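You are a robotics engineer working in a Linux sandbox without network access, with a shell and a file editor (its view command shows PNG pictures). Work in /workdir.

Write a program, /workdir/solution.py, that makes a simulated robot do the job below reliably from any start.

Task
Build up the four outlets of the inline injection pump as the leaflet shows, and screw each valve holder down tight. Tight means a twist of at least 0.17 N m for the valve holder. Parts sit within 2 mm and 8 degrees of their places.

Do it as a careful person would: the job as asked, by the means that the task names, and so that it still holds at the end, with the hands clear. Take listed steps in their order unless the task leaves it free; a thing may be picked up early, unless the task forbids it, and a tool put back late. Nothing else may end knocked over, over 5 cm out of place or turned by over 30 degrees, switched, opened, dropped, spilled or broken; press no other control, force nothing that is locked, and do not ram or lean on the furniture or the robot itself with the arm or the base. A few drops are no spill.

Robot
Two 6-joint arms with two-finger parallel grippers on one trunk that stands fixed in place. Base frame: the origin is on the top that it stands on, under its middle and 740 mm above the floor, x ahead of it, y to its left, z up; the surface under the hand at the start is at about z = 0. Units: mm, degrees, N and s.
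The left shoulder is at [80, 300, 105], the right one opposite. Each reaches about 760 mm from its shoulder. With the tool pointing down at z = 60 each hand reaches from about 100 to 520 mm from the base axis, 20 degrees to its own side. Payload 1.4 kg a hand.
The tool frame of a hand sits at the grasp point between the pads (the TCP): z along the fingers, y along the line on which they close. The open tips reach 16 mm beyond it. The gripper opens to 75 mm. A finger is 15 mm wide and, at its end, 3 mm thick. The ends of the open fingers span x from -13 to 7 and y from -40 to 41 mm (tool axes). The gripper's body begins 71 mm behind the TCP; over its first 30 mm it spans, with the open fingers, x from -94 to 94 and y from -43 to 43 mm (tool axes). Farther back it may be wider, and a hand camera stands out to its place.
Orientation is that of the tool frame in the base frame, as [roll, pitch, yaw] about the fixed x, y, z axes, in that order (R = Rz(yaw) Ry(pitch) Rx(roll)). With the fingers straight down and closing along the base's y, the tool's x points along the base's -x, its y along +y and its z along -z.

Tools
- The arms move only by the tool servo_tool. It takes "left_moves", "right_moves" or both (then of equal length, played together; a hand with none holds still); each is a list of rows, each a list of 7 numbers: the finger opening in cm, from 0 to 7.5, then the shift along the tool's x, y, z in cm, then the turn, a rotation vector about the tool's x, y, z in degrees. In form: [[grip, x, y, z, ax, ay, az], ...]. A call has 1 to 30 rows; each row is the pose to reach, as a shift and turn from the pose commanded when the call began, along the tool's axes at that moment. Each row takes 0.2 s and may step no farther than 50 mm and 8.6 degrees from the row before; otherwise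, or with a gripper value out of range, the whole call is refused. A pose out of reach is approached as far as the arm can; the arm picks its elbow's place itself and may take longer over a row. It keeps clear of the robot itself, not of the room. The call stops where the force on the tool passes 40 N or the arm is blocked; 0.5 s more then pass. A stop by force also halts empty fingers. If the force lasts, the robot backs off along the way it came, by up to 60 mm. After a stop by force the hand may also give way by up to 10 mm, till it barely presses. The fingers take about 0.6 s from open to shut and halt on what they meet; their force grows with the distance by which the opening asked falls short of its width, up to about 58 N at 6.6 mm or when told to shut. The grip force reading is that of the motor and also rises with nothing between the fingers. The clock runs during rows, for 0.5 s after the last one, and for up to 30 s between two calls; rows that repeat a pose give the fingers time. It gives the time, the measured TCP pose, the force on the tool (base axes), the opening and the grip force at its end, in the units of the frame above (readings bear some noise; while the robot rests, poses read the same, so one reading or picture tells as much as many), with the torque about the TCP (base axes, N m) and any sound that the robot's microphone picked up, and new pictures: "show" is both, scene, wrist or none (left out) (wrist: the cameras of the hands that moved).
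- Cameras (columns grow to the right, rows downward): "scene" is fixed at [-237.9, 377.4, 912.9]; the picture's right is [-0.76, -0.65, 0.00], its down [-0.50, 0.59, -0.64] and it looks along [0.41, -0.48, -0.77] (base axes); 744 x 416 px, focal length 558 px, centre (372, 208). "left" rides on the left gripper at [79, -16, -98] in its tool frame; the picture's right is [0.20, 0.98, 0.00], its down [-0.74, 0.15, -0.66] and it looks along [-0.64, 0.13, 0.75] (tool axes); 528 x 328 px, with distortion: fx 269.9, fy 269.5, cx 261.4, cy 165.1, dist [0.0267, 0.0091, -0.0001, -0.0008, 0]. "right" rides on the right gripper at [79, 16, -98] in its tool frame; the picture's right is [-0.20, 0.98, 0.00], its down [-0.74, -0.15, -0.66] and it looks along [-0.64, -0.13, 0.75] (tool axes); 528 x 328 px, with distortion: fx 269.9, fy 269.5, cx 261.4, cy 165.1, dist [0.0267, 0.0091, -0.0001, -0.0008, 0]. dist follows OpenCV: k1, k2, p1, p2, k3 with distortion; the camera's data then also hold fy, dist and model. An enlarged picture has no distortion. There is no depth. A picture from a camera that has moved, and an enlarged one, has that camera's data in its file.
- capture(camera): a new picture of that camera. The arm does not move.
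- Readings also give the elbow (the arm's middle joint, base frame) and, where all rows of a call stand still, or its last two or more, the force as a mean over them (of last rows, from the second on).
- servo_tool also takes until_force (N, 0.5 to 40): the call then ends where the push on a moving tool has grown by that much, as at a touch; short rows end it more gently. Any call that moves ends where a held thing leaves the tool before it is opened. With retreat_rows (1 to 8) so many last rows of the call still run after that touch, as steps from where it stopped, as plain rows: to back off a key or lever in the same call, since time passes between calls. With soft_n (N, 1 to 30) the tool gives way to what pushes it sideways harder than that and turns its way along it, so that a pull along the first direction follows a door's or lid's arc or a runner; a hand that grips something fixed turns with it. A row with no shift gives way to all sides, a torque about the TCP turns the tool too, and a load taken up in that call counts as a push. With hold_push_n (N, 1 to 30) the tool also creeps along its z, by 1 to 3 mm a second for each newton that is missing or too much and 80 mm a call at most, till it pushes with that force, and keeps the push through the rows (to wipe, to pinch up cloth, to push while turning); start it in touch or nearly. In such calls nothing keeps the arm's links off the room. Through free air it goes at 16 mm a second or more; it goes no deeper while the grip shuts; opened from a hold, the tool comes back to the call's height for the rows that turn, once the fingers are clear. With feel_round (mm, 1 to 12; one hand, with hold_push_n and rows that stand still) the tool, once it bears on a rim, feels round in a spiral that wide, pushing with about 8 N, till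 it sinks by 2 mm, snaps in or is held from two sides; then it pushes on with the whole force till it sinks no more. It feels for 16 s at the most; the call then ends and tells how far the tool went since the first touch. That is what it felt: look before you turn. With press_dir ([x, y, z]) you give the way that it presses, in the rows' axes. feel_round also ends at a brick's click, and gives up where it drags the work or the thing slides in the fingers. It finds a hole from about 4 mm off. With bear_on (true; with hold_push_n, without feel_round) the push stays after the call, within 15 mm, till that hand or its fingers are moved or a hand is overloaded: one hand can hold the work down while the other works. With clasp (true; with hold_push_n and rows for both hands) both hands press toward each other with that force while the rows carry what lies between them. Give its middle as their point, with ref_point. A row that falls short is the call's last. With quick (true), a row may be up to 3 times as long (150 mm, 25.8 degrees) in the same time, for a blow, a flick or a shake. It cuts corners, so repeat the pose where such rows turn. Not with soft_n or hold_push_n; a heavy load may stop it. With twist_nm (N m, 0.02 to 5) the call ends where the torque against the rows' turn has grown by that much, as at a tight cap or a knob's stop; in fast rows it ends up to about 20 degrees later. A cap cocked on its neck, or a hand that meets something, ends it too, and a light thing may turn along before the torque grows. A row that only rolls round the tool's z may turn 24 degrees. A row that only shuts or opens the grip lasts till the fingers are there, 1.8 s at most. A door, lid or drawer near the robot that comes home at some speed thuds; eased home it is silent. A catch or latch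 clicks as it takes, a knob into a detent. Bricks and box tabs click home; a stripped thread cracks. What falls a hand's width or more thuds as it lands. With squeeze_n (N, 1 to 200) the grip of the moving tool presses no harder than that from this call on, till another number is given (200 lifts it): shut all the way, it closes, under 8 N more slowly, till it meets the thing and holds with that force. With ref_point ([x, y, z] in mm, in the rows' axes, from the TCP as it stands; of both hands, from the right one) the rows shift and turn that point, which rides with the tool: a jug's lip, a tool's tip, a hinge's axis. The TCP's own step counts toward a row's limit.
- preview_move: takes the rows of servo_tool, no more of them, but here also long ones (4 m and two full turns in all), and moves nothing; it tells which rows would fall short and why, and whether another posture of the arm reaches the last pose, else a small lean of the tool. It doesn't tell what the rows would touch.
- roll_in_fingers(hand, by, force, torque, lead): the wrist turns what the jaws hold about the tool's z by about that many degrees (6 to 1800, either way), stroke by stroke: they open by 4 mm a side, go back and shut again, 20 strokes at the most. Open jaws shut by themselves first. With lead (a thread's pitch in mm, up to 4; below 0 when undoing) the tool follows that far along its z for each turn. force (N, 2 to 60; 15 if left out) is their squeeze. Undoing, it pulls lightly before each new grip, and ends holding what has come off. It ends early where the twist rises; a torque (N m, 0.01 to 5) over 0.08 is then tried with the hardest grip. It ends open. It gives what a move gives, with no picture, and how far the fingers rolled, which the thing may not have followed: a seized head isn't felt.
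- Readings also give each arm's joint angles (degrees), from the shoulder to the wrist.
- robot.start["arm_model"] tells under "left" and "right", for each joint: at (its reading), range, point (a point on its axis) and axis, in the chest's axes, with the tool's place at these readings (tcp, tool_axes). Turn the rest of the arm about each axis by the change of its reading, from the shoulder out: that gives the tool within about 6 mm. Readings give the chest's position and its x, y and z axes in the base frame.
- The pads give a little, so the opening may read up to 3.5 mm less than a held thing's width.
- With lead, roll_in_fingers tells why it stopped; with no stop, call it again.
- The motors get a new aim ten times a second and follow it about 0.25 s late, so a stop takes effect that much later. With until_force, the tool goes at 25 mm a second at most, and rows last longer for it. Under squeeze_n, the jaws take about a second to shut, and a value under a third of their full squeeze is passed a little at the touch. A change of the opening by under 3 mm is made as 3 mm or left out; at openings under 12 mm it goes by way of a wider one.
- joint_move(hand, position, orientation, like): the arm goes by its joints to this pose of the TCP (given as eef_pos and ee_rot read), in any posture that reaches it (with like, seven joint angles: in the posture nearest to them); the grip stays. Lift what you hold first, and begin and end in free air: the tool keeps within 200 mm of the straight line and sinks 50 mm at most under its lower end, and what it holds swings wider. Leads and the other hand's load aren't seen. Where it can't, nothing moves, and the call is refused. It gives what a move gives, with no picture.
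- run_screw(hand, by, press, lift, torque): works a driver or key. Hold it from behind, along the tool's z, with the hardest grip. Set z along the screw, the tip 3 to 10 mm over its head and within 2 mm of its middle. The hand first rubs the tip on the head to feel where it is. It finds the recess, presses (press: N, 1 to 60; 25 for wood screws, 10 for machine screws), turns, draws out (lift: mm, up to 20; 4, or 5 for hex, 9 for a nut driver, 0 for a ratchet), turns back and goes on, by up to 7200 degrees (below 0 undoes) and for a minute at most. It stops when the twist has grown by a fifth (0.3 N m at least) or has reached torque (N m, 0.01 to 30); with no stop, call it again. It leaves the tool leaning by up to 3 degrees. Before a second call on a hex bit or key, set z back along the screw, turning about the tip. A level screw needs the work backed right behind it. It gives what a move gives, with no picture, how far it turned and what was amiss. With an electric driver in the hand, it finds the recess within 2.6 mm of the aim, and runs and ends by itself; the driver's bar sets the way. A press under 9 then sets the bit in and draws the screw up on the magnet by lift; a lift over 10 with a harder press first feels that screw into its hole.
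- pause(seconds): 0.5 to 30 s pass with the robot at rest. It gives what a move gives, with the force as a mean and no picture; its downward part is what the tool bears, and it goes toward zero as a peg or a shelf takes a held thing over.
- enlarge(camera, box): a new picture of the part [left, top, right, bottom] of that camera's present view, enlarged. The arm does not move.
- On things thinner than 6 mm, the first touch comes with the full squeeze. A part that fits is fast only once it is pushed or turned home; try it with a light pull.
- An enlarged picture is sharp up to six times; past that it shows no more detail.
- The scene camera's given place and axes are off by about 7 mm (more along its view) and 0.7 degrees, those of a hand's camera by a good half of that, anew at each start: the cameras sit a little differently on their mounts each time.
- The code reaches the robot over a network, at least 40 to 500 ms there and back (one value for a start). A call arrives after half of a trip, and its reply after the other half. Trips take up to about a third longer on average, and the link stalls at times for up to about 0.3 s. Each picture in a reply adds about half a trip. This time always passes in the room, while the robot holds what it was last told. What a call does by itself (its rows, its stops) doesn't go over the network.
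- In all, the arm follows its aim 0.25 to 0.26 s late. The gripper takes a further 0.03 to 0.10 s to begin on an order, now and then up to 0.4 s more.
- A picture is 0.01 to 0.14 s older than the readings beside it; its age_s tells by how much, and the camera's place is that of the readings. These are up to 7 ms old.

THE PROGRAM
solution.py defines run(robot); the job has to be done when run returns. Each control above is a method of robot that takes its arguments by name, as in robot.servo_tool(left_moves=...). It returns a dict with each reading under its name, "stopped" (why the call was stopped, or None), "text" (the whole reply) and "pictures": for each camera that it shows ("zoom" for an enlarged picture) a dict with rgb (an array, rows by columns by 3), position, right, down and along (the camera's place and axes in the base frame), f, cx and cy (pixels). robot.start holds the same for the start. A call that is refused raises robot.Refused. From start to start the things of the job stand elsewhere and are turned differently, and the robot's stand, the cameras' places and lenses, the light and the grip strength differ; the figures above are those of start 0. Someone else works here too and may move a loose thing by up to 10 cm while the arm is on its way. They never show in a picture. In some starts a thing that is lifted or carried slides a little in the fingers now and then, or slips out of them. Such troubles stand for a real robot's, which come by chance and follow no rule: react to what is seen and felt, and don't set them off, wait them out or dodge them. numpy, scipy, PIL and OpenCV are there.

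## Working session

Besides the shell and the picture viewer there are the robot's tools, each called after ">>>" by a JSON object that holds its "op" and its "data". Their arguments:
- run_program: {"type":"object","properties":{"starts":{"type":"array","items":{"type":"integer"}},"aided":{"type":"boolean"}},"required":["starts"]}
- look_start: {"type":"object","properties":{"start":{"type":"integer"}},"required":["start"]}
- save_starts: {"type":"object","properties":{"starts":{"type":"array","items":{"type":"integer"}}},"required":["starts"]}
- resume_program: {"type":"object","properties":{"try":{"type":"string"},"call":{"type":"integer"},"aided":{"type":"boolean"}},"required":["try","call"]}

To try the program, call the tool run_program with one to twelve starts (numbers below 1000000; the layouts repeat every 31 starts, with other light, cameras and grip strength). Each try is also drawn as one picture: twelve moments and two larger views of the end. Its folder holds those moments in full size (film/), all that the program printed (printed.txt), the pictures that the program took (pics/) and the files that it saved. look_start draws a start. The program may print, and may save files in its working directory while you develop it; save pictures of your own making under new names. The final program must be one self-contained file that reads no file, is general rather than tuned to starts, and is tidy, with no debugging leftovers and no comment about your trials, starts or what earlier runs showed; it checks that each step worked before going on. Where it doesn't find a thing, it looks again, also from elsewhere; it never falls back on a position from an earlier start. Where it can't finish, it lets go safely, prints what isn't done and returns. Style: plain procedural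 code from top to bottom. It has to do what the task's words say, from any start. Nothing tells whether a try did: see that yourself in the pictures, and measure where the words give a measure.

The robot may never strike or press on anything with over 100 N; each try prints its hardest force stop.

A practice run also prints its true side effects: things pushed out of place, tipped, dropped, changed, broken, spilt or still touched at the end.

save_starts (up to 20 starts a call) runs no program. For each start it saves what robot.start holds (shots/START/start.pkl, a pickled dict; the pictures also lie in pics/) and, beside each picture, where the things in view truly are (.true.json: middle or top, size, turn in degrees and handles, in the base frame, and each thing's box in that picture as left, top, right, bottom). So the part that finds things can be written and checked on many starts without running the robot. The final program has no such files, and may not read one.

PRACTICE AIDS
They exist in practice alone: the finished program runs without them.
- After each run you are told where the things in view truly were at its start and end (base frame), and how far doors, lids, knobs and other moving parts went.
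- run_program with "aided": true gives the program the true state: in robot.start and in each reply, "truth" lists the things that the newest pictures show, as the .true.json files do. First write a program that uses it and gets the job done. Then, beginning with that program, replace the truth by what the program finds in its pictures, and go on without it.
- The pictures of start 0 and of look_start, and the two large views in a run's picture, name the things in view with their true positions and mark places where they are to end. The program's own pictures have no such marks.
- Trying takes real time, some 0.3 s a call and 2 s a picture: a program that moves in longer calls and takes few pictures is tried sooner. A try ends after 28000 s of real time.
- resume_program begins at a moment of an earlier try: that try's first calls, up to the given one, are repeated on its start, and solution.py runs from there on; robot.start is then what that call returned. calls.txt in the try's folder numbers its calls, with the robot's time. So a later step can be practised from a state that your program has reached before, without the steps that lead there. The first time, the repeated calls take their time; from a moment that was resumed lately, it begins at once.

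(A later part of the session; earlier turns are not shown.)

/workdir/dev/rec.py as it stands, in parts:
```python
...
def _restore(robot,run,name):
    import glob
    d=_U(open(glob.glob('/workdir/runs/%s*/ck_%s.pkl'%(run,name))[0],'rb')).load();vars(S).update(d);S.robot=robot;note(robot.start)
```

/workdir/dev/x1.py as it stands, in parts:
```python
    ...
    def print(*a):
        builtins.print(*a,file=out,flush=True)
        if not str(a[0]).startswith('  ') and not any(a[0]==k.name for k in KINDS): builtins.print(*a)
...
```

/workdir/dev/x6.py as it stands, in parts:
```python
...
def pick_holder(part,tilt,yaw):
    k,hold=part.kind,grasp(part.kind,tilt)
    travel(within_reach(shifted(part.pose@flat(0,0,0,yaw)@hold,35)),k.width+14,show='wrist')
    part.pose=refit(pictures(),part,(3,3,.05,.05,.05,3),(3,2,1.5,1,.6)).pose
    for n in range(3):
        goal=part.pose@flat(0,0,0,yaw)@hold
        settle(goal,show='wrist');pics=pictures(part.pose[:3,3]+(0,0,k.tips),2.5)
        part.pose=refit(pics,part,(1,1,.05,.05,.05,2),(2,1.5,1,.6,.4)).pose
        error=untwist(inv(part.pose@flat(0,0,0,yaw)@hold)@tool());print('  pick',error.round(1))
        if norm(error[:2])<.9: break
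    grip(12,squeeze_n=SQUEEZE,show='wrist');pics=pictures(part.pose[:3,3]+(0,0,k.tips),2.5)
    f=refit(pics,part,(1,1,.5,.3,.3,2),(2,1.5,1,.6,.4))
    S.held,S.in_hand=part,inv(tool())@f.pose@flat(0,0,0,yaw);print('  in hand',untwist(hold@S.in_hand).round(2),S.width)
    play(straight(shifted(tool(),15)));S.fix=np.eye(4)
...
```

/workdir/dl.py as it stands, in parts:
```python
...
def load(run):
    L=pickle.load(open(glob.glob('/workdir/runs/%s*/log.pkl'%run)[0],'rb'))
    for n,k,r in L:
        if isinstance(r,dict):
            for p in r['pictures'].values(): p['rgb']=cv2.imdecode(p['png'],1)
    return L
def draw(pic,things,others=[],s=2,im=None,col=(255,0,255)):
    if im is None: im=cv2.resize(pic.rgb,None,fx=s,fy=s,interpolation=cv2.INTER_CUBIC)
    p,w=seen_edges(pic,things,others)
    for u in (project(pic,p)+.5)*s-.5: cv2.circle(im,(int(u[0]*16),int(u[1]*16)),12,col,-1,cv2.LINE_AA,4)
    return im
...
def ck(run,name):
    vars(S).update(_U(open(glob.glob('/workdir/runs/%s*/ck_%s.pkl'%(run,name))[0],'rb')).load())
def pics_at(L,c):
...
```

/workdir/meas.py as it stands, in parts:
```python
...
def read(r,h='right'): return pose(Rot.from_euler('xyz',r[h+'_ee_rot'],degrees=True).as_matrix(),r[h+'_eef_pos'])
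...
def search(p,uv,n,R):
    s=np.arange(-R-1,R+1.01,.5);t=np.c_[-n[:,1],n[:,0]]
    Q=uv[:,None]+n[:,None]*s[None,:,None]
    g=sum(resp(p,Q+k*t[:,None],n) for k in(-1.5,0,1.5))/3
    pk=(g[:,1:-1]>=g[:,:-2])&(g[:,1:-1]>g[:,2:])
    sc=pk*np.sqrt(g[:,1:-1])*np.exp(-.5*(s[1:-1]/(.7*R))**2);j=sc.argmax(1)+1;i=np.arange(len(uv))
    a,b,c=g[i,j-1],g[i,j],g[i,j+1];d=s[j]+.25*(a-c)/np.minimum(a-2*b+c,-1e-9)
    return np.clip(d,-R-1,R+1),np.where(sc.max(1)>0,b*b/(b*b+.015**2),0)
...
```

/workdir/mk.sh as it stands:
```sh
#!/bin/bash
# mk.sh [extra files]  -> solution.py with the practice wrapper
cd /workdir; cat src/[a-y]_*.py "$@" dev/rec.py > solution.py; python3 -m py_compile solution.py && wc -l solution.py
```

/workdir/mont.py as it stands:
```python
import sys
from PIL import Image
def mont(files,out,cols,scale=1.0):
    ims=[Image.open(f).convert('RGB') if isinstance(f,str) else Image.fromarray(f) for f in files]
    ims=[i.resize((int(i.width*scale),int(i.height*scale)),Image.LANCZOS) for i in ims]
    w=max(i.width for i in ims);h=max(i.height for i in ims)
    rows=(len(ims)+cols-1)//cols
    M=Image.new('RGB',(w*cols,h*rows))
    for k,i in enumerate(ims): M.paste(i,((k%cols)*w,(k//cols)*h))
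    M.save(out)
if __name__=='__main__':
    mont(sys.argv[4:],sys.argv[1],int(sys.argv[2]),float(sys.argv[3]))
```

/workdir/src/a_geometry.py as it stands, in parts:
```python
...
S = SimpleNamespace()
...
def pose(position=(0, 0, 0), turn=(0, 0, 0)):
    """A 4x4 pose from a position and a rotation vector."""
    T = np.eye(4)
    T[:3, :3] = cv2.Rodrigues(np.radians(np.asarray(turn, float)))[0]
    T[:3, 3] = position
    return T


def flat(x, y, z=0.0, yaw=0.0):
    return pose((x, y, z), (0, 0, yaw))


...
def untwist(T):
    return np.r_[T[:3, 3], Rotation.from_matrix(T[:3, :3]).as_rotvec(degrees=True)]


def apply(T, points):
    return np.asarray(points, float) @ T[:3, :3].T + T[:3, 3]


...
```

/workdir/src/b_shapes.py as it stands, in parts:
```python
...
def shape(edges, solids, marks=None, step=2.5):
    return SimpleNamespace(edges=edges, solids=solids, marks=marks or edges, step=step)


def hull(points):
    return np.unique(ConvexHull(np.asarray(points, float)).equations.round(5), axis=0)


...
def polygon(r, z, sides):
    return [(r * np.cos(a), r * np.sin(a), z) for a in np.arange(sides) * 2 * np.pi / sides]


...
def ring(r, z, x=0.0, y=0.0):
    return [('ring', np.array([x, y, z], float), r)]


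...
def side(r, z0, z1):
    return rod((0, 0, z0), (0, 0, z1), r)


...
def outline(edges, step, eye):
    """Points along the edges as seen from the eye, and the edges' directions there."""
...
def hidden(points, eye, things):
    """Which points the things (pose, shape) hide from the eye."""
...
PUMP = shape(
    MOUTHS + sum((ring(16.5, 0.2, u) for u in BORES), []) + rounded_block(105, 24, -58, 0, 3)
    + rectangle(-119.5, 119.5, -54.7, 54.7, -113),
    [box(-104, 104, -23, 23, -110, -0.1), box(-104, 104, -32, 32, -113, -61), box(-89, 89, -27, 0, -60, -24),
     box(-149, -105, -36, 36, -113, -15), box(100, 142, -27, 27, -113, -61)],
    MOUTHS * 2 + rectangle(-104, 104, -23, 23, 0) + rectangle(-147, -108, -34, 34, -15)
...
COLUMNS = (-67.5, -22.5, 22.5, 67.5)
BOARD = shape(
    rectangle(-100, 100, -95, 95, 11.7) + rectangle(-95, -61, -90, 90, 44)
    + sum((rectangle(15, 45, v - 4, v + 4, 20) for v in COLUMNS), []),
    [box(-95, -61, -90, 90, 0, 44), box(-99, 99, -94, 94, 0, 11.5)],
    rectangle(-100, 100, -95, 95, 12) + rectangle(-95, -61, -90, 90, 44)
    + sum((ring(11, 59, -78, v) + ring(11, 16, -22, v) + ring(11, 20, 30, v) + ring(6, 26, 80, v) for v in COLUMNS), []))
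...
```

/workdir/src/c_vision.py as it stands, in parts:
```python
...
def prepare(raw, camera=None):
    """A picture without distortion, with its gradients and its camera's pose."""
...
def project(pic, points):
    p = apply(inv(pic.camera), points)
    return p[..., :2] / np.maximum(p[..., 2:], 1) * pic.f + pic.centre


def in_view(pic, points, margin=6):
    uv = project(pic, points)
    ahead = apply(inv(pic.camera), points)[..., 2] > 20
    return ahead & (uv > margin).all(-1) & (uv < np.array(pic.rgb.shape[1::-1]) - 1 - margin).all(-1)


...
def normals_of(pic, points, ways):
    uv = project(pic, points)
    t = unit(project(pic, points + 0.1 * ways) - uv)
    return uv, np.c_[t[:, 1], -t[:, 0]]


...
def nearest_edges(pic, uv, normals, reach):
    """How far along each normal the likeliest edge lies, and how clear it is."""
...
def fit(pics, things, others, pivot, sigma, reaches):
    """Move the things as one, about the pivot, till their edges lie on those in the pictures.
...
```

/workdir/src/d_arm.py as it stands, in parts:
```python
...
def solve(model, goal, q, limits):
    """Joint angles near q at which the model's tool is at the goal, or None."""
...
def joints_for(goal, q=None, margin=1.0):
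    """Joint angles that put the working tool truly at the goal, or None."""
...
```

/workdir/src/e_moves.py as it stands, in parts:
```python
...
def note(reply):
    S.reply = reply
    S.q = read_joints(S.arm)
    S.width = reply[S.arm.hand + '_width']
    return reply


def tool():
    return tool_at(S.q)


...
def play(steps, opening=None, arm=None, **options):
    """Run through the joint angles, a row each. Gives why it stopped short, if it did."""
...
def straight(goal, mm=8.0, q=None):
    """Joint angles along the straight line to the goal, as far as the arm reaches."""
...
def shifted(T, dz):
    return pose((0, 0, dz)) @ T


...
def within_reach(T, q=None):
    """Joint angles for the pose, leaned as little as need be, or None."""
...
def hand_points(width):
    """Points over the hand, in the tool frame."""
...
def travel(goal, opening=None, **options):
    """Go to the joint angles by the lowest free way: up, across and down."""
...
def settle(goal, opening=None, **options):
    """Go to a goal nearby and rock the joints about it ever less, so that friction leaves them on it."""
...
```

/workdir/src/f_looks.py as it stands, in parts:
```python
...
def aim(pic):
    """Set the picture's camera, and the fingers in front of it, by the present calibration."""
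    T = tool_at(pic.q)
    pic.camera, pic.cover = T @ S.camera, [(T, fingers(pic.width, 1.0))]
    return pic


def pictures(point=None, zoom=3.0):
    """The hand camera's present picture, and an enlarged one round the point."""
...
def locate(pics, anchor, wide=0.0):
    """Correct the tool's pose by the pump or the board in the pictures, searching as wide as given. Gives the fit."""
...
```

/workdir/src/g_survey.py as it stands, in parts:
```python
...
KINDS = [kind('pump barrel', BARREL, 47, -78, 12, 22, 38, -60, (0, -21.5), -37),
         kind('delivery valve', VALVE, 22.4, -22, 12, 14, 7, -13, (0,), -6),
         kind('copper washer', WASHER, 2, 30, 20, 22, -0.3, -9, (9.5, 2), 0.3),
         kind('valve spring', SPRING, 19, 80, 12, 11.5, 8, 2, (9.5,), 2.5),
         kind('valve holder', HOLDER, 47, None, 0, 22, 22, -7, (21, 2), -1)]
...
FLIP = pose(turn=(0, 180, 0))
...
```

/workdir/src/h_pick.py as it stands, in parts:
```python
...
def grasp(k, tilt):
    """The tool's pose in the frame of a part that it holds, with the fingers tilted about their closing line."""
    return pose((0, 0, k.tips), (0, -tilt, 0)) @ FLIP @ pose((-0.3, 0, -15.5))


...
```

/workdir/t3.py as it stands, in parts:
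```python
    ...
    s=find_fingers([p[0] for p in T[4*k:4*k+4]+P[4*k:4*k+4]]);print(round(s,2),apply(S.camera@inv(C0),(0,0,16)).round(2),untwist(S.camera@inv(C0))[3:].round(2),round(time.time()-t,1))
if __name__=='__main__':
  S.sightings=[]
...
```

```bash
cd /workdir
for s in 1 4 5 7; do echo == $s; grep "held" runs/011_start$s/detail.txt | grep -v stopped | python3 -c "
import sys,re
for l in sys.stdin:
    m=re.search(r'^\s*(\d+) z (\S+).*held \[(.*?)\] (\S+)',l);v=[float(x) for x in m[3].split()]
    if abs(v[0])>1.4 or abs(v[2])>1.2 or abs(v[4])>3.6 or float(m[4])<.3: print(m[1],m[2],v,m[4])
"; done; python3 - <<'E'
import pickle
from mont import mont
mont([pickle.load(open('shots/%d/start.pkl'%n,'rb'))['pictures']['scene']['rgb'] for n in range(16)],'/tmp/m1.png',4,.62)
E
```

```text
== 1
119 -37.0 [-1.5, 0.1, 0.5, -0.3, 1.9, 0.0] 0.73
== 4
126 -4.0 [0.2, -0.0, -0.1, 0.0, -0.0, 0.0] 0.22
128 -6.0 [0.3, -0.0, -0.1, 0.1, -0.1, -0.0] 0.29
173 -4.0 [0.2, -0.0, -0.1, -0.1, -0.1, 0.0] 0.27
== 5
46 -37.0 [-0.3, -0.1, 0.5, 0.3, 0.1, -0.0] 0.08
118 2.5 [1.5, -0.2, -1.1, -0.2, 0.3, 0.0] 0.68
== 7
126 -6.0 [0.2, -0.0, -0.2, 0.0, 0.3, 0.0] 0.29
```

View /tmp/m1.png

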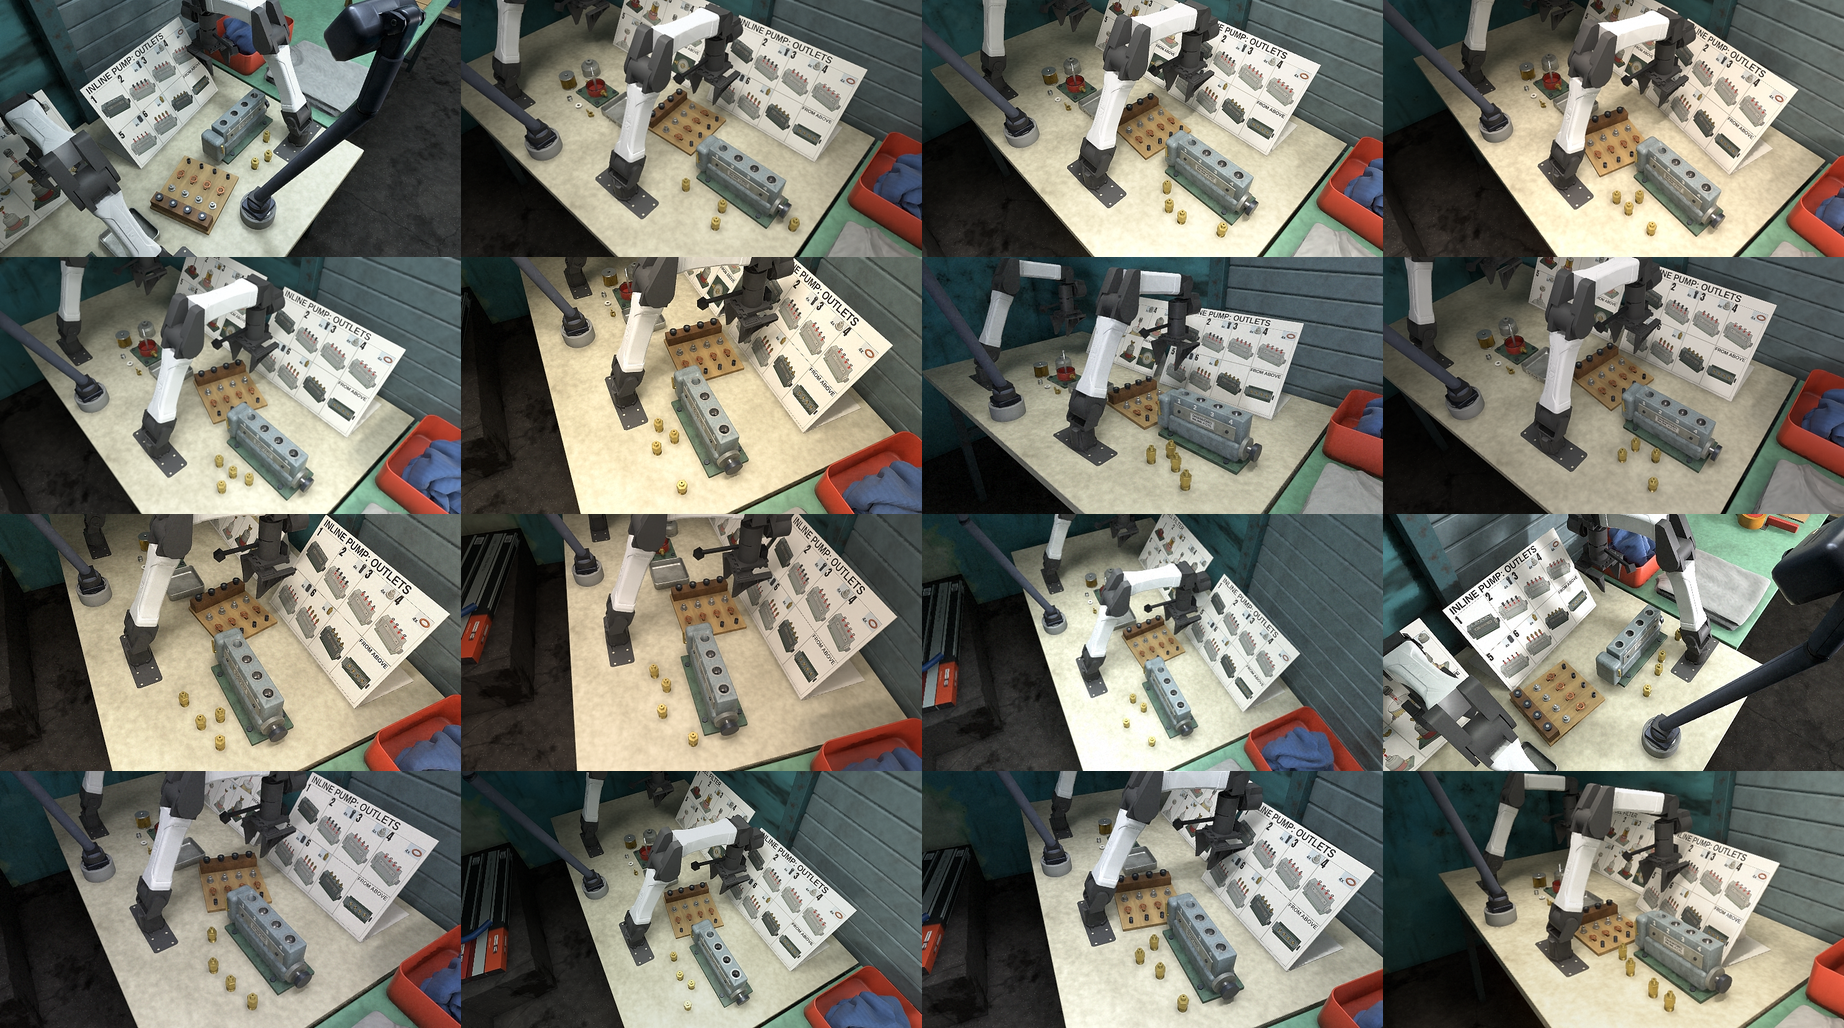

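```bash
cd /workdir && python3 - <<'E'
from dl import *
L=load('010');ck('010','3');ims=[]
def held(c,k,tilt,c0):
    pics=pics_at(L,c);S.fix=np.eye(4);[aim(p) for p in pics]
    T=tool()@inv(grasp(k,tilt))
    f=fit(pics[1:],[(T,k.form)],[],T@flat(0,0,k.tips),(2,.5,2,.5,3,.01),(3,2,1.5,1,.6,.4));print(c,f.x.round(2),round(f.score,2))
    p=pics[1];u=project(p,apply(f.motion@T,(0,0,k.height/2)));s=3
    a=cv2.resize(p.rgb,None,fx=s,fy=s,interpolation=cv2.INTER_CUBIC);a=(255*(a/255.)**.6).astype('u1')
    im=draw(p,[(f.motion@T,k.form)],s=s,im=a.copy())
    x,y=(u*s).astype(int);x0=max(0,x-240);y0=min(max(0,y-330),im.shape[0]-660);ims.append(im[y0:y0+660,x0:x0+480])
held(49,KINDS[0],8,0);held(55,KINDS[0],8,0);held(177,KINDS[1],0,0);held(264,KINDS[2],0,0);held(362,KINDS[3],0,0);held(366,KINDS[3],0,0)
mont(ims,'/tmp/m1.png',3,1)
E
```

```text
49 [ 0.83 -0.14 -0.07  0.58 -0.71 -0.  ] 0.69
55 [ 0.28 -0.05  0.55  0.39  0.89  0.  ] 0.49
177 [-0.61 -0.09 -0.16 -0.32  1.19 -0.  ] 0.58
264 [ 0.29 -0.33 -1.86 -0.06  0.91 -0.  ] 0.79
362 [ 3.19 -0.54 -3.01 -0.05  3.82  0.  ] 0.73
366 [-0.01 -0.11  0.69  0.03  1.99  0.  ] 0.55
```

View /tmp/m1.png

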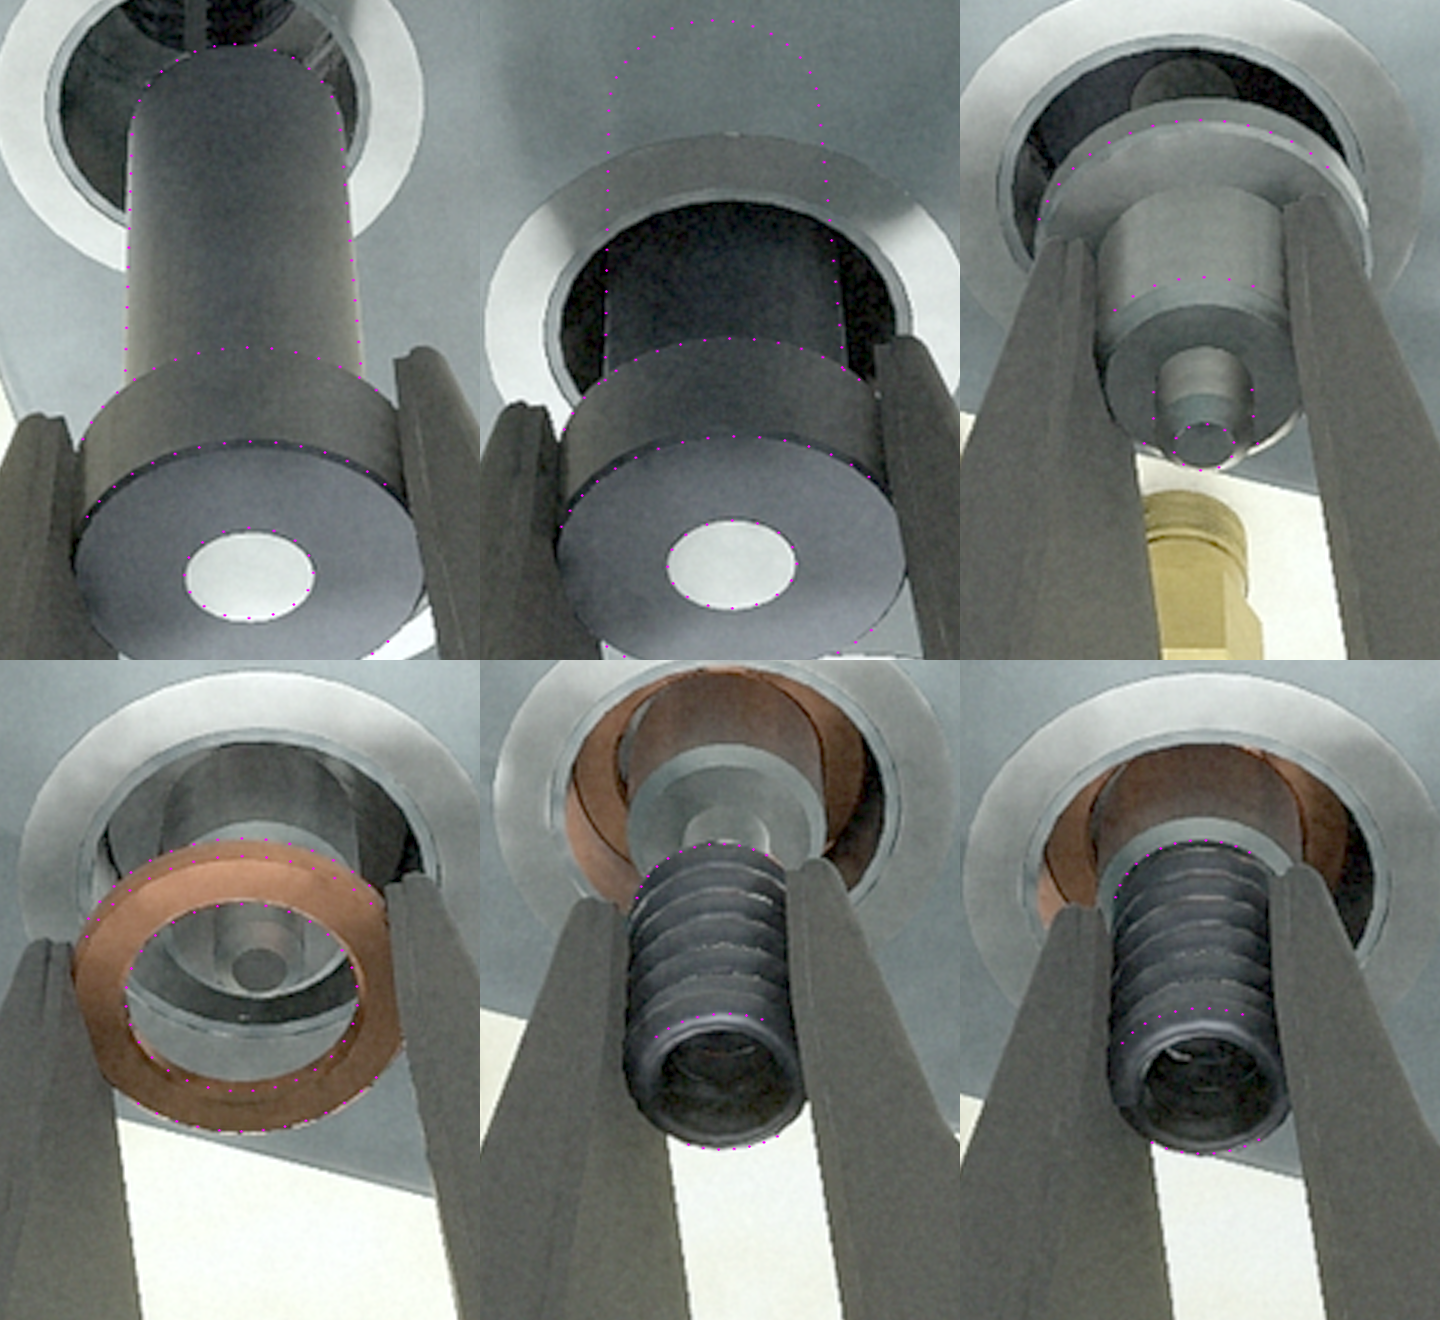

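```bash
cd /workdir && python3 - <<'E'
from dl import *
L7=load('011_start7');L1=load('011_start1');L5=load('011_start5');ims=[]
def crop(L,c,x0,y0,x1,y1,s):
    p=list(L[c][2]['pictures'].values())[0]['rgb'][y0:y1,x0:x1];a=cv2.resize(p,None,fx=s,fy=s,interpolation=cv2.INTER_CUBIC);ims.append((255*(a/255.)**.6).astype('u1'))
crop(L7,160,10,130,310,328,2.4);crop(L1,262,270,150,470,320,3);crop(L7,160,200,0,380,190,2.6);crop(L5,46,160,40,380,260,2.3)
mont(ims,'/tmp/m1.png',2,1)
E
```

```text
(no output)
```

View /tmp/m1.png

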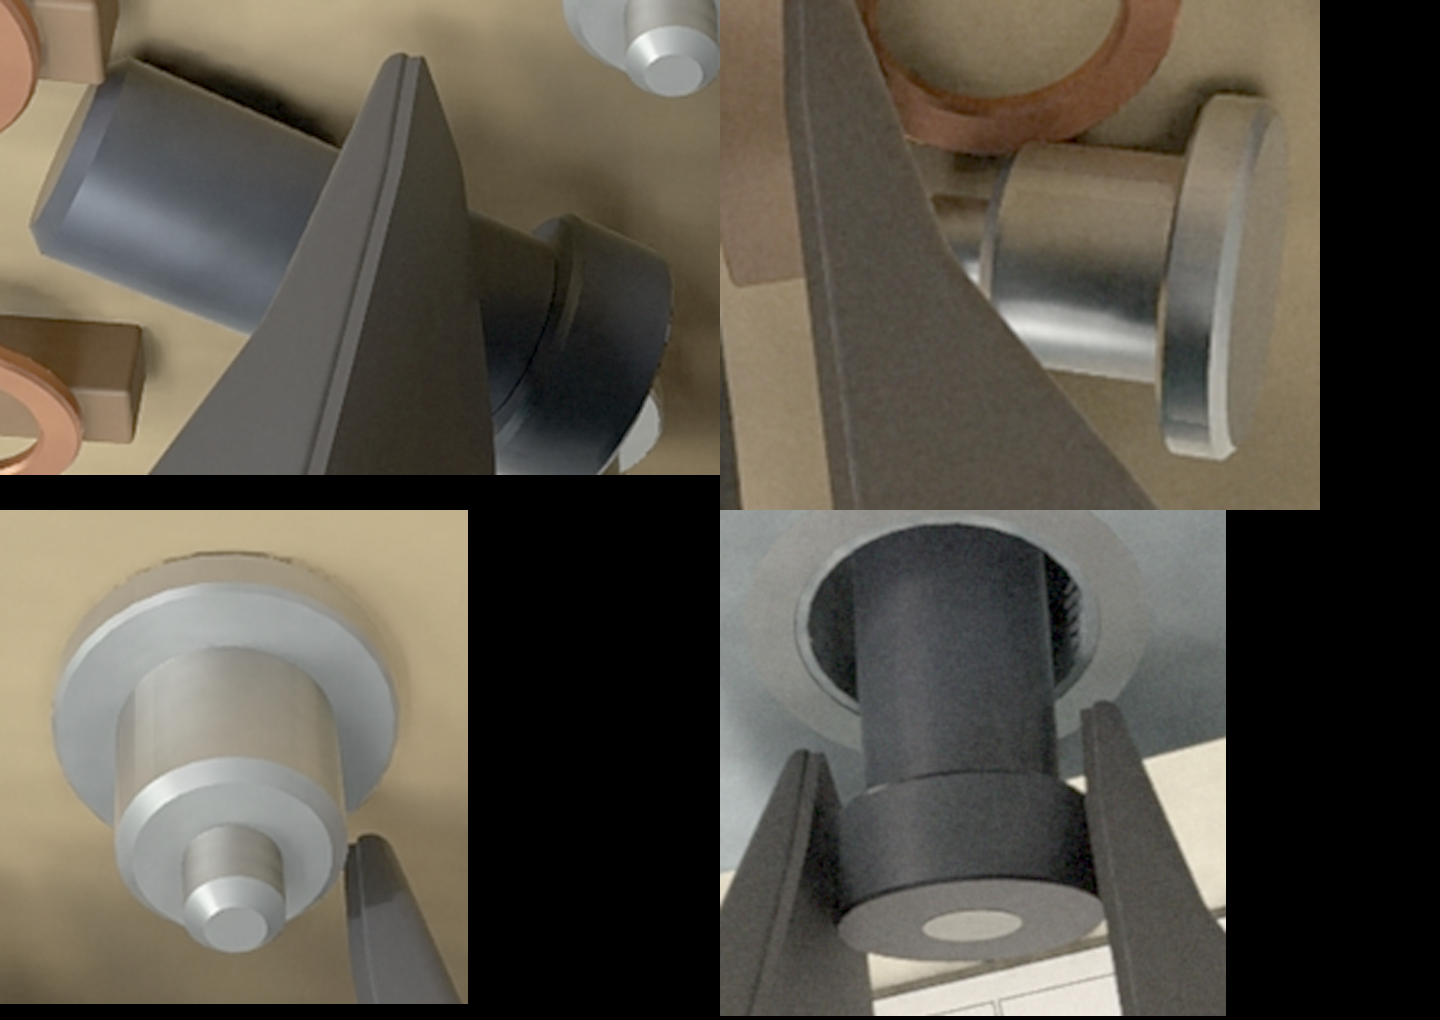

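```bash
cd /workdir && cat > prof.py <<'E'
from dl import *
import re
def lathe(*sections,extra=[]):
    edges=list(extra);solids=[]
    for sec in sections:
        solids.append(hull([p for r,z in sec for p in polygon(r,z,20)]))
        for r,z in sec: edges+=ring(r,z)
        for (r0,z0),(r1,z1) in zip(sec,sec[1:]):
            if r0==r1 and z1-z0>2.2: edges+=side(r0,z0+.5,z1-.5)
    return shape(edges,solids,None,1.2)
M={0:(dict(r0=6.8,z1=2,r1=8,z2=38,r3=10.3,z3=38.7,r4=11,z4=46.5,r5=10.5,H=47,rd=4),lambda p:lathe([(p.r0,0),(p.r1,p.z1),(p.r1,p.z2)],[(p.r3,p.z2),(p.r4,p.z3),(p.r4,p.z4),(p.r5,p.H)],extra=ring(p.rd,p.H+.1))),
1:(dict(r0=10.2,z1=.8,r1=11,z2=3.7,r2=10.6,z3=4,r3=7,z4=15,r4=6,z5=16.2,r5=3,z6=21,r6=1.8,H=22.4),lambda p:lathe([(p.r0,0),(p.r1,p.z1),(p.r1,p.z2),(p.r2,p.z3)],[(p.r3,p.z3),(p.r3,p.z4),(p.r4,p.z5)],[(p.r5,p.z5),(p.r5,p.z6),(p.r6,p.H)])),
2:(dict(r=11,H=2,ri=7.5),lambda p:lathe([(p.r,0),(p.r,p.H)],extra=ring(p.ri,p.H+.01))),
3:(dict(r=5.8,z0=1,z1=18,ri=4,zi=18.3),lambda p:lathe([(p.r,p.z0),(p.r,p.z1)],extra=ring(p.ri,p.zi)))}
def collect():
    D={k:[] for k in range(4)}
    for run,txt,c in (('010','runs/010_start2/printed.txt','3'),('011_start4','runs/011_start4/detail.txt','3'),('011_start1','runs/011_start1/detail.txt','1'),('011_start5','runs/011_start5/detail.txt','2')):
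        L=load(run);ck(run,c)
        for m in re.finditer(r'^(pump barrel|delivery valve|copper washer|valve spring) (\d) (\d+) (\S+) (\S+) \[(\d+)\]',open(txt).read(),re.M):
            n=[k.name for k in KINDS].index(m[1]);k=KINDS[n];c0=int(m[6])
            if run=='011_start1' and n>1 or run=='011_start5' and m[2]=='0': continue
            g=next((c for c in range(c0+1,len(L)) if L[c][1].get('squeeze_n')==35),None)
            if g is None: continue
            gate=next((c for c in range(g+3,len(L)-1) if L[c+1][0]=='enlarge'),None)
            for c,held in ((g-2,0),(g,0),(gate,1)):
                pics=pics_at(L,c);S.fix=np.eye(4);[aim(p) for p in pics]
                if len(pics)<2 or held and S.width<k.width-2: continue
                a=S.pump if held else S.board;keep=S.parts;S.parts=[];f=locate(pics,a);S.parts=keep
                if not f.good: continue
                if held: T=tool()@inv(grasp(k,int(m[3])))
                else:
                    T=S.board.pose@flat(k.row,COLUMNS[int(m[2])],k.foot,float(m[4]))
                D[n].append((pics[1],T,held,[(a.pose,a.form)]))
    return D
if __name__=='__main__':
  D=collect();ims=[]
  for n in range(4):
    P,make=M[n];k=KINDS[n];names=list(P);th=np.array([P[a] for a in names],float);th0=th.copy()
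    form=lambda t:make(SimpleNamespace(**dict(zip(names,t))))
    poses=[d[1] for d in D[n]]
    for it in range(5):
        F=form(th);Fs=[form(th+.01*e) for e in np.eye(len(th))];H=np.eye(len(th))*30;b=-30*(th-th0);xs=[]
        for j,(pic,T0,held,oth) in enumerate(D[n]):
            sig=(1.5,1,1.5,.5,2,.01) if held else (1.5,1.5,.25,.3,.3,.01)
            f=fit([pic],[(poses[j],F)],oth,poses[j]@flat(0,0,k.tips),sig,(2.5,1.5,1,.6,.4) if it==0 else(.5,.3));poses[j]=T=f.motion@poses[j]
            if f.score<.3: continue
            eye=apply(inv(T),pic.camera[:3,3]);p,w=outline(F.edges,F.step,eye);dp=[]
            for G in Fs:
                pp=outline(G.edges,G.step,eye)[0];dp.append((pp-p)/.01 if pp.shape==p.shape else 0*p)
            W=apply(T,p);keep=in_view(pic,W)&~hidden(W,pic.camera[:3,3],[(T,F)]+oth+pic.cover);W=W[keep]
            uv,nr=normals_of(pic,W,(w@T[:3,:3].T)[keep]);off,wt=nearest_edges(pic,uv,nr,2.5);wt=wt/(1+off**2)
            pc=apply(inv(pic.camera),W);g=np.c_[nr,-(nr*pc[:,:2]).sum(1)/pc[:,2]]*pic.f/pc[:,2:]@pic.camera[:3,:3].T
            Jp=np.c_[g@T[:3,:3],np.radians(np.cross(W-T[:3,3],g))@T[:3,:3]];Jt=np.array([((d@T[:3,:3].T)[keep]*g).sum(1) for d in dp]).T
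            A=Jp.T@(Jp*wt[:,None])+np.diag(1/np.square(sig))*4;B=Jp.T@(Jt*wt[:,None]);x0=untwist(inv(T0)@T);r=Jp.T@(wt*off)-x0/np.square(sig)*4*(1,1,1,1,1,0)
            H+=Jt.T@(Jt*wt[:,None])-B.T@np.linalg.solve(A,B);b+=Jt.T@(wt*off)-B.T@np.linalg.solve(A,r);xs.append((held,*x0,f.score))
        th+=np.linalg.solve(H,b).clip(-.4,.4)
    xs=np.array(xs);print(k.name,len(xs),dict(zip(names,th.round(2).tolist())));print('  stand',xs[xs[:,0]==0].mean(0).round(2),'held',xs[xs[:,0]==1].mean(0).round(2),xs[xs[:,0]==1].std(0).round(2))
    for j in (1,2):
        p=D[n][j][0];T=poses[j];u=project(p,apply(T,(0,0,k.height/2)));s=3;a=cv2.resize(p.rgb,None,fx=s,fy=s,interpolation=cv2.INTER_CUBIC);a=(255*(a/255.)**.6).astype('u1')
        im=draw(p,[(T,form(th))],D[n][j][3],s=s,im=a);x,y=(u*s).astype(int);x0=max(0,x-220);y0=min(max(0,y-300),im.shape[0]-600);ims.append(im[y0:y0+600,x0:x0+440])
  mont(ims,'/tmp/m1.png',4,1)
E
time python3 prof.py
```

```text
pump barrel 45 {'r0': 6.5, 'z1': 2.22, 'r1': 7.97, 'z2': 39.32, 'r3': 10.67, 'z3': 39.75, 'r4': 11.02, 'z4': 47.63, 'r5': 10.5, 'H': 48.05, 'rd': 4.01}
  stand [ 0.   -0.81  0.41  0.27  0.27 -0.25  0.    0.83] held [ 1.    0.12  0.12 -0.63  0.25 -0.14 -0.    0.71] [0.   0.46 0.41 0.43 0.56 0.39 0.   0.04]
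delivery valve 43 {'r0': 10.72, 'z1': 0.58, 'r1': 11.06, 'z2': 3.53, 'r2': 10.86, 'z3': 4.39, 'r3': 7.01, 'z4': 15.07, 'r4': 6.08, 'z5': 16.38, 'r5': 3.02, 'z6': 20.92, 'r6': 1.85, 'H': 22.3}
  stand [ 0.    0.02 -0.21  0.23 -0.1  -0.05 -0.    0.75] held [ 1.    0.08 -0.11 -0.32 -0.11  0.93  0.    0.61] [0.   0.93 0.2  1.24 0.41 1.5  0.   0.08]
copper washer 33 {'r': 11.1, 'H': 1.22, 'ri': 7.45}
  stand [ 0.    0.72 -0.19 -0.22  0.03 -0.21 -0.    0.88] held [ 1.    1.18 -0.41 -1.66  0.5  -0.29 -0.    0.85] [0.   0.9  0.16 0.85 0.78 2.04 0.01 0.04]
valve spring 23 {'r': 5.75, 'z0': 1.28, 'z1': 17.88, 'ri': 3.75, 'zi': 18.31}
  stand [ 0.    0.47 -0.41 -0.2  -0.24  0.08 -0.    0.71] held [ 1.    0.   -0.36 -0.42 -0.06  1.79 -0.01  0.55] [0.   1.11 0.32 1.82 0.67 2.84 0.01 0.07]
real	0m16.899s
user	0m16.405s
sys	0m1.001s
```

View /tmp/m1.png

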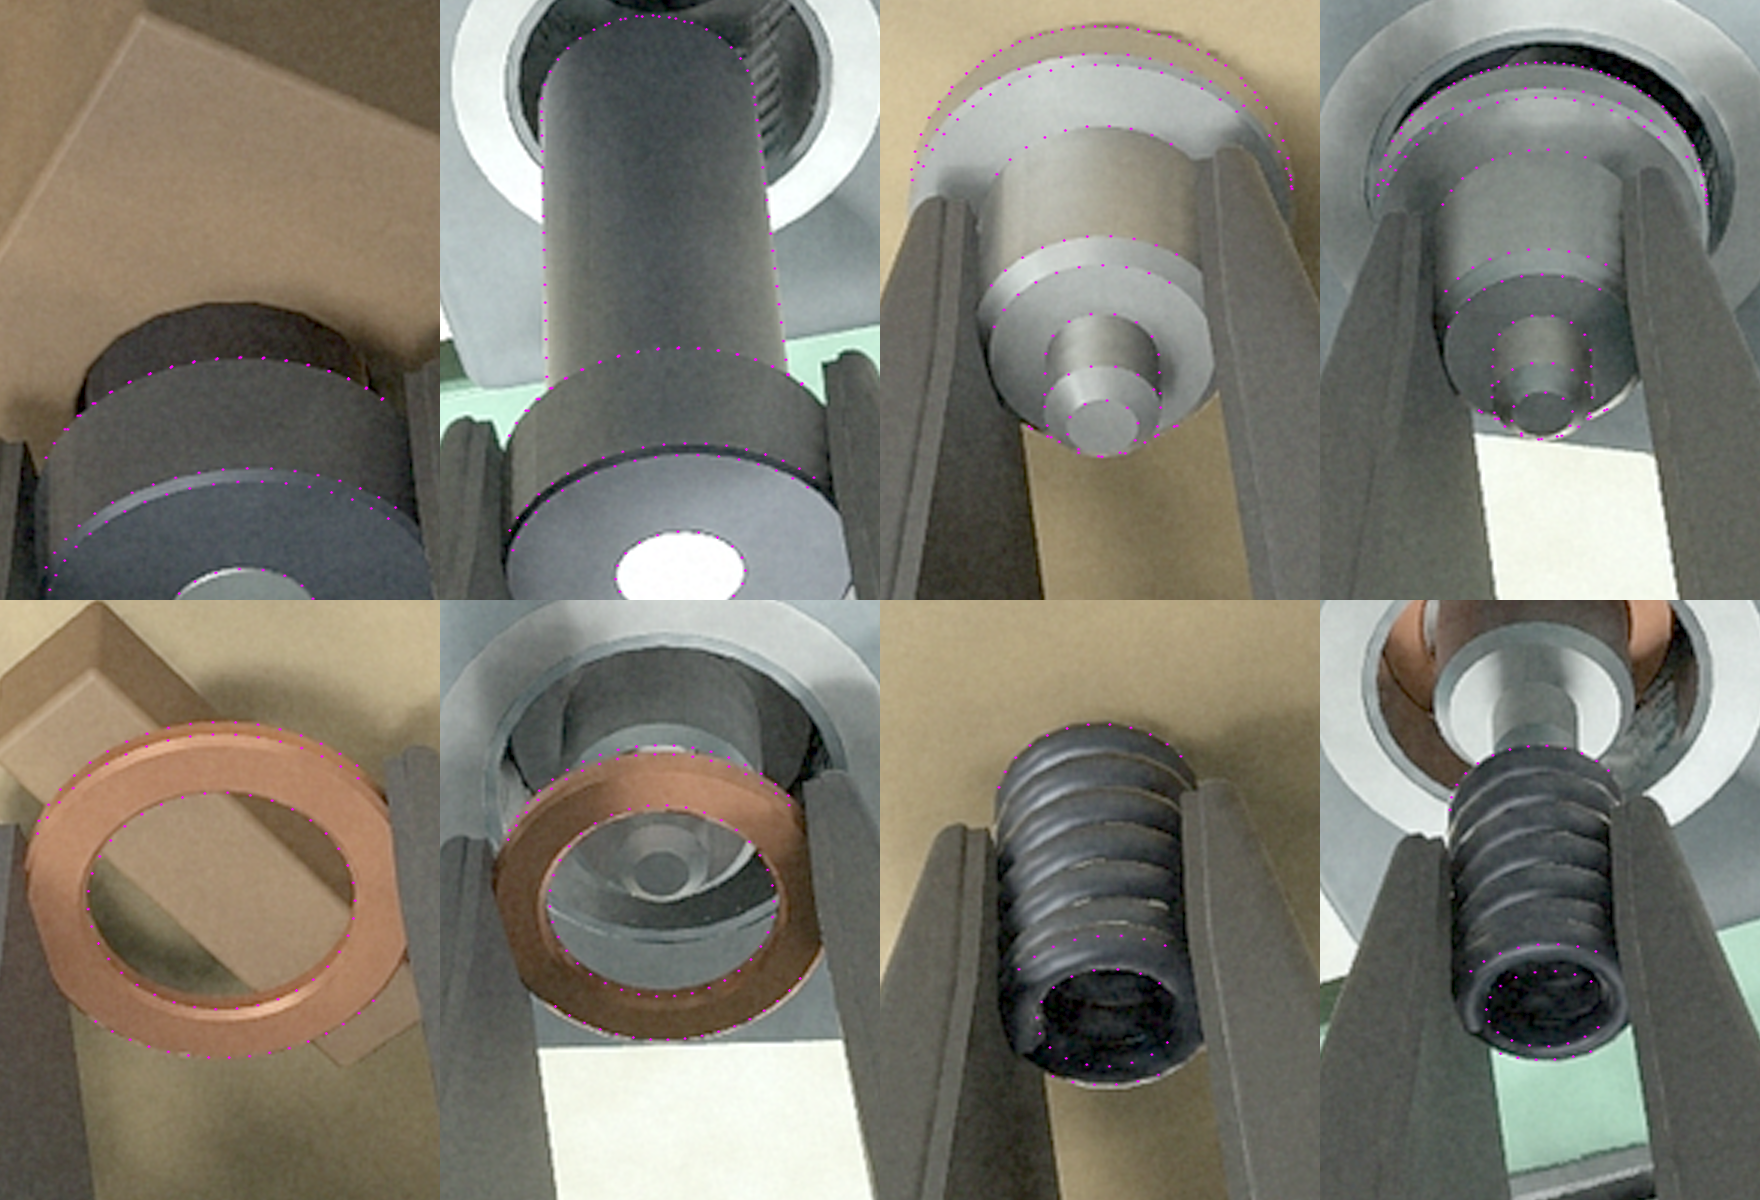

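```bash
cd /workdir && cat > dev/x7.py <<'E'
def run(robot):
    np.set_printoptions(suppress=True,linewidth=200)
    _restore(robot,'011_start4','0');S.fix=np.eye(4)
    for name,anchor,place,w,tilt in (('pump',S.pump,flat(-50,0,0,80),20,0),('pump',S.pump,flat(-50,0,0,110),8,0),('pump',S.pump,flat(-25,0,0,80),26,12),('board',S.board,flat(55,-45,12,90),8,0),('board',S.board,flat(5,-45,12,100),20,0),('block',S.board,flat(-78,-45,44,100),20,0),('table',S.board,flat(30,-125,0,100),20,0)):
        hold=pose(turn=(0,-tilt,0))@FLIP@pose((-.3,0,-15.5));P=anchor.pose@place
        travel(within_reach(shifted(P@hold,15)),w,show='wrist');locate(pictures(),anchor)
        settle(shifted(P@hold,4),show='wrist');locate(pictures(P[:3,3],2),anchor)
        for z in (-1,-1):
            play(straight(shifted(P@hold,z),1.5)+[joints_for(shifted(P@hold,z),S.q,0)]*2,show='wrist');f=locate(pictures(P[:3,3],2),anchor)
            tips=apply(inv(P)@tool(),[(x,s*(S.width/2+1.5),15.5) for x in (-5.6,6) for s in (1,-1)])
            print(name,w,tilt,tips[:,2].round(2),S.reply['right_force'],round(f.score,2))
        play(straight(shifted(tool(),20)))
    raw=robot.capture(camera='scene')['pictures']['scene'];u=project(prepare(raw),apply(tool(),(0,0,-60)))
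    robot.enlarge(camera='scene',box=[u[0]-90,u[1]-60,u[0]+90,u[1]+60])
E
./mk.sh dev/x7.py
```

```text
991 solution.py
```

>>> {"op": "resume_program", "data": {"try": "011_start4", "call": 112}}

```text
start 4: the program ran to its end; ended at 303 s after 58 calls; force stops 0; side effects: none; picture: runs/018_start4/film.png
truly, at the start (base frame, mm): pump barrel middle [317.0, -184.0, 36.0], turned -109.0 degrees; delivery valve middle [299.0, -237.0, 23.0], turned -109.0 degrees; copper washer middle [282.0, -286.0, 21.0], turned -109.0 degrees; valve spring middle [266.0, -333.0, 22.0], turned -109.0 degrees; pump barrel middle [360.0, -198.0, 36.0], turned -109.0 degrees; delivery valve middle [342.0, -251.0, 23.0], turned -109.0 degrees; copper washer middle [325.0, -300.0, 21.0], turned -109.0 degrees; pump barrel middle [402.0, -212.0, 36.0], turned -109.0 degrees; delivery valve middle [384.0, -265.0, 23.0], turned -109.0 degrees; copper washer middle [368.0, -315.0, 21.0], turned -109.0 degrees; valve spring middle [351.0, -362.0, 22.0], turned -109.0 degrees; pump barrel middle [445.0, -227.0, 36.0], turned -109.0 degrees; delivery valve middle [427.0, -280.0, 23.0], turned -109.0 degrees; copper washer middle [410.0, -329.0, 21.0], turned -109.0 degrees; valve spring middle [394.0, -377.0, 22.0], turned -109.0 degrees; valve holder middle [114.0, -523.0, 24.0], turned -74.0 degrees
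truly, at the end (base frame, mm): pump barrel middle [275.0, -465.0, 89.0], turned -139.0 degrees; delivery valve middle [299.0, -236.0, 23.0], turned -109.0 degrees; copper washer middle [282.0, -286.0, 21.0], turned -109.0 degrees; valve spring middle [266.0, -333.0, 22.0], turned -109.0 degrees; pump barrel middle [275.0, -515.0, 89.0], turned -141.0 degrees; copper washer middle [325.0, -300.0, 21.0], turned -109.0 degrees; valve spring middle [309.0, -347.0, 22.0], turned -109.0 degrees; pump barrel middle [275.0, -565.0, 89.0], turned -141.0 degrees; delivery valve middle [384.0, -265.0, 23.0], turned -109.0 degrees; copper washer middle [367.0, -315.0, 21.0], turned -109.0 degrees; valve spring middle [351.0, -362.0, 22.0], turned -109.0 degrees; pump barrel middle [275.0, -615.0, 89.0], turned -140.0 degrees; delivery valve middle [427.0, -280.0, 23.0], turned -109.0 degrees; copper washer middle [410.0, -329.0, 21.0], turned -109.0 degrees; valve spring middle [394.0, -376.0, 22.0], turned -109.0 degrees; valve holder middle [114.0, -523.0, 24.0], turned -74.0 degrees
pump 20 0 [1.78 1.76 1.68 1.65] [1.7, -1.3, 7.1] 0.74
pump 20 0 [1.84 1.92 1.71 1.79] [0.7, -0.7, 10.3] 0.74
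pump 8 0 [1.72 1.81 1.75 1.84] [-1.0, 0.3, 4.9] 0.71
pump 8 0 [1.67 1.75 1.69 1.76] [1.5, 1.7, 11.7] 0.7
pump 26 12 [4.34 4.33 1.82 1.81] [0.6, -0.5, 12.2] 0.7
pump 26 12 [4.41 4.6  1.82 2.01] [-1.3, -0.3, 16.7] 0.7
board 8 0 [2.58 2.64 2.57 2.63] [0.4, -1.7, 15.8] 0.68
board 8 0 [1.98 2.23 2.3  2.54] [0.7, -1.3, 23.0] 0.83
board 20 0 [2.02 1.92 2.02 1.92] [1.2, -1.3, 9.9] 0.87
board 20 0 [2.06 1.93 2.   1.87] [2.1, -1.1, 16.0] 0.87
block 20 0 [2.22 2.18 2.17 2.13] [3.2, -0.8, 9.3] 0.83
block 20 0 [2.24 2.27 2.18 2.21] [1.1, -2.8, 14.5] 0.82
table 20 0 [2.12 1.97 2.12 1.97] [0.5, 1.0, 8.9] 0.84
table 20 0 [2.14 1.97 2.19 2.02] [1.7, 2.3, 22.1] 0.82
calls 58 pics 52 real s 155 cpu 4
```

```bash
cd /workdir && python3 - <<'E'
from dl import *
ims=[]
for run,c0,cs in (('018',None,[-1]),):
    L=load(run);ck('011_start4','0')
    k=len(L)-1
    while 'right_eef_pos' not in L[k][2]: k-=1
    note(L[k][2]);S.fix=np.eye(4)
    sc=prepare(L[-2][2]['pictures']['scene']);z=prepare(L[-1][2]['pictures']['zoom'])
    th=[(S.pump.pose,PUMP),(S.board.pose,BOARD)]
    best=None
    for dx in (-16,-8,0,8,16):
      for dy in (-16,-8,0,8,16):
        f=fit([sc],[(pose((dx,dy,0))@T,F) for T,F in th],[],S.pump.pose,(10,10,10,1,1,1),(6,5,4,3,2,2));f.motion=f.motion@pose((dx,dy,0))
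        if best is None or f.score>best.score: best=f
    print(best.score)
    im=cv2.resize(z.rgb,None,fx=2,fy=2);im=(255*(im/255.)**.6).astype('u1')
    for u in (project(z,apply(best.motion@tool(),hand_points(20)))+.5)*2: cv2.circle(im,(int(u[0]),int(u[1])),3,(255,0,255),-1)
    ims.append(im)
mont(ims,'/tmp/m1.png',1,1)
E
```

```text
0.5198341815140926
```

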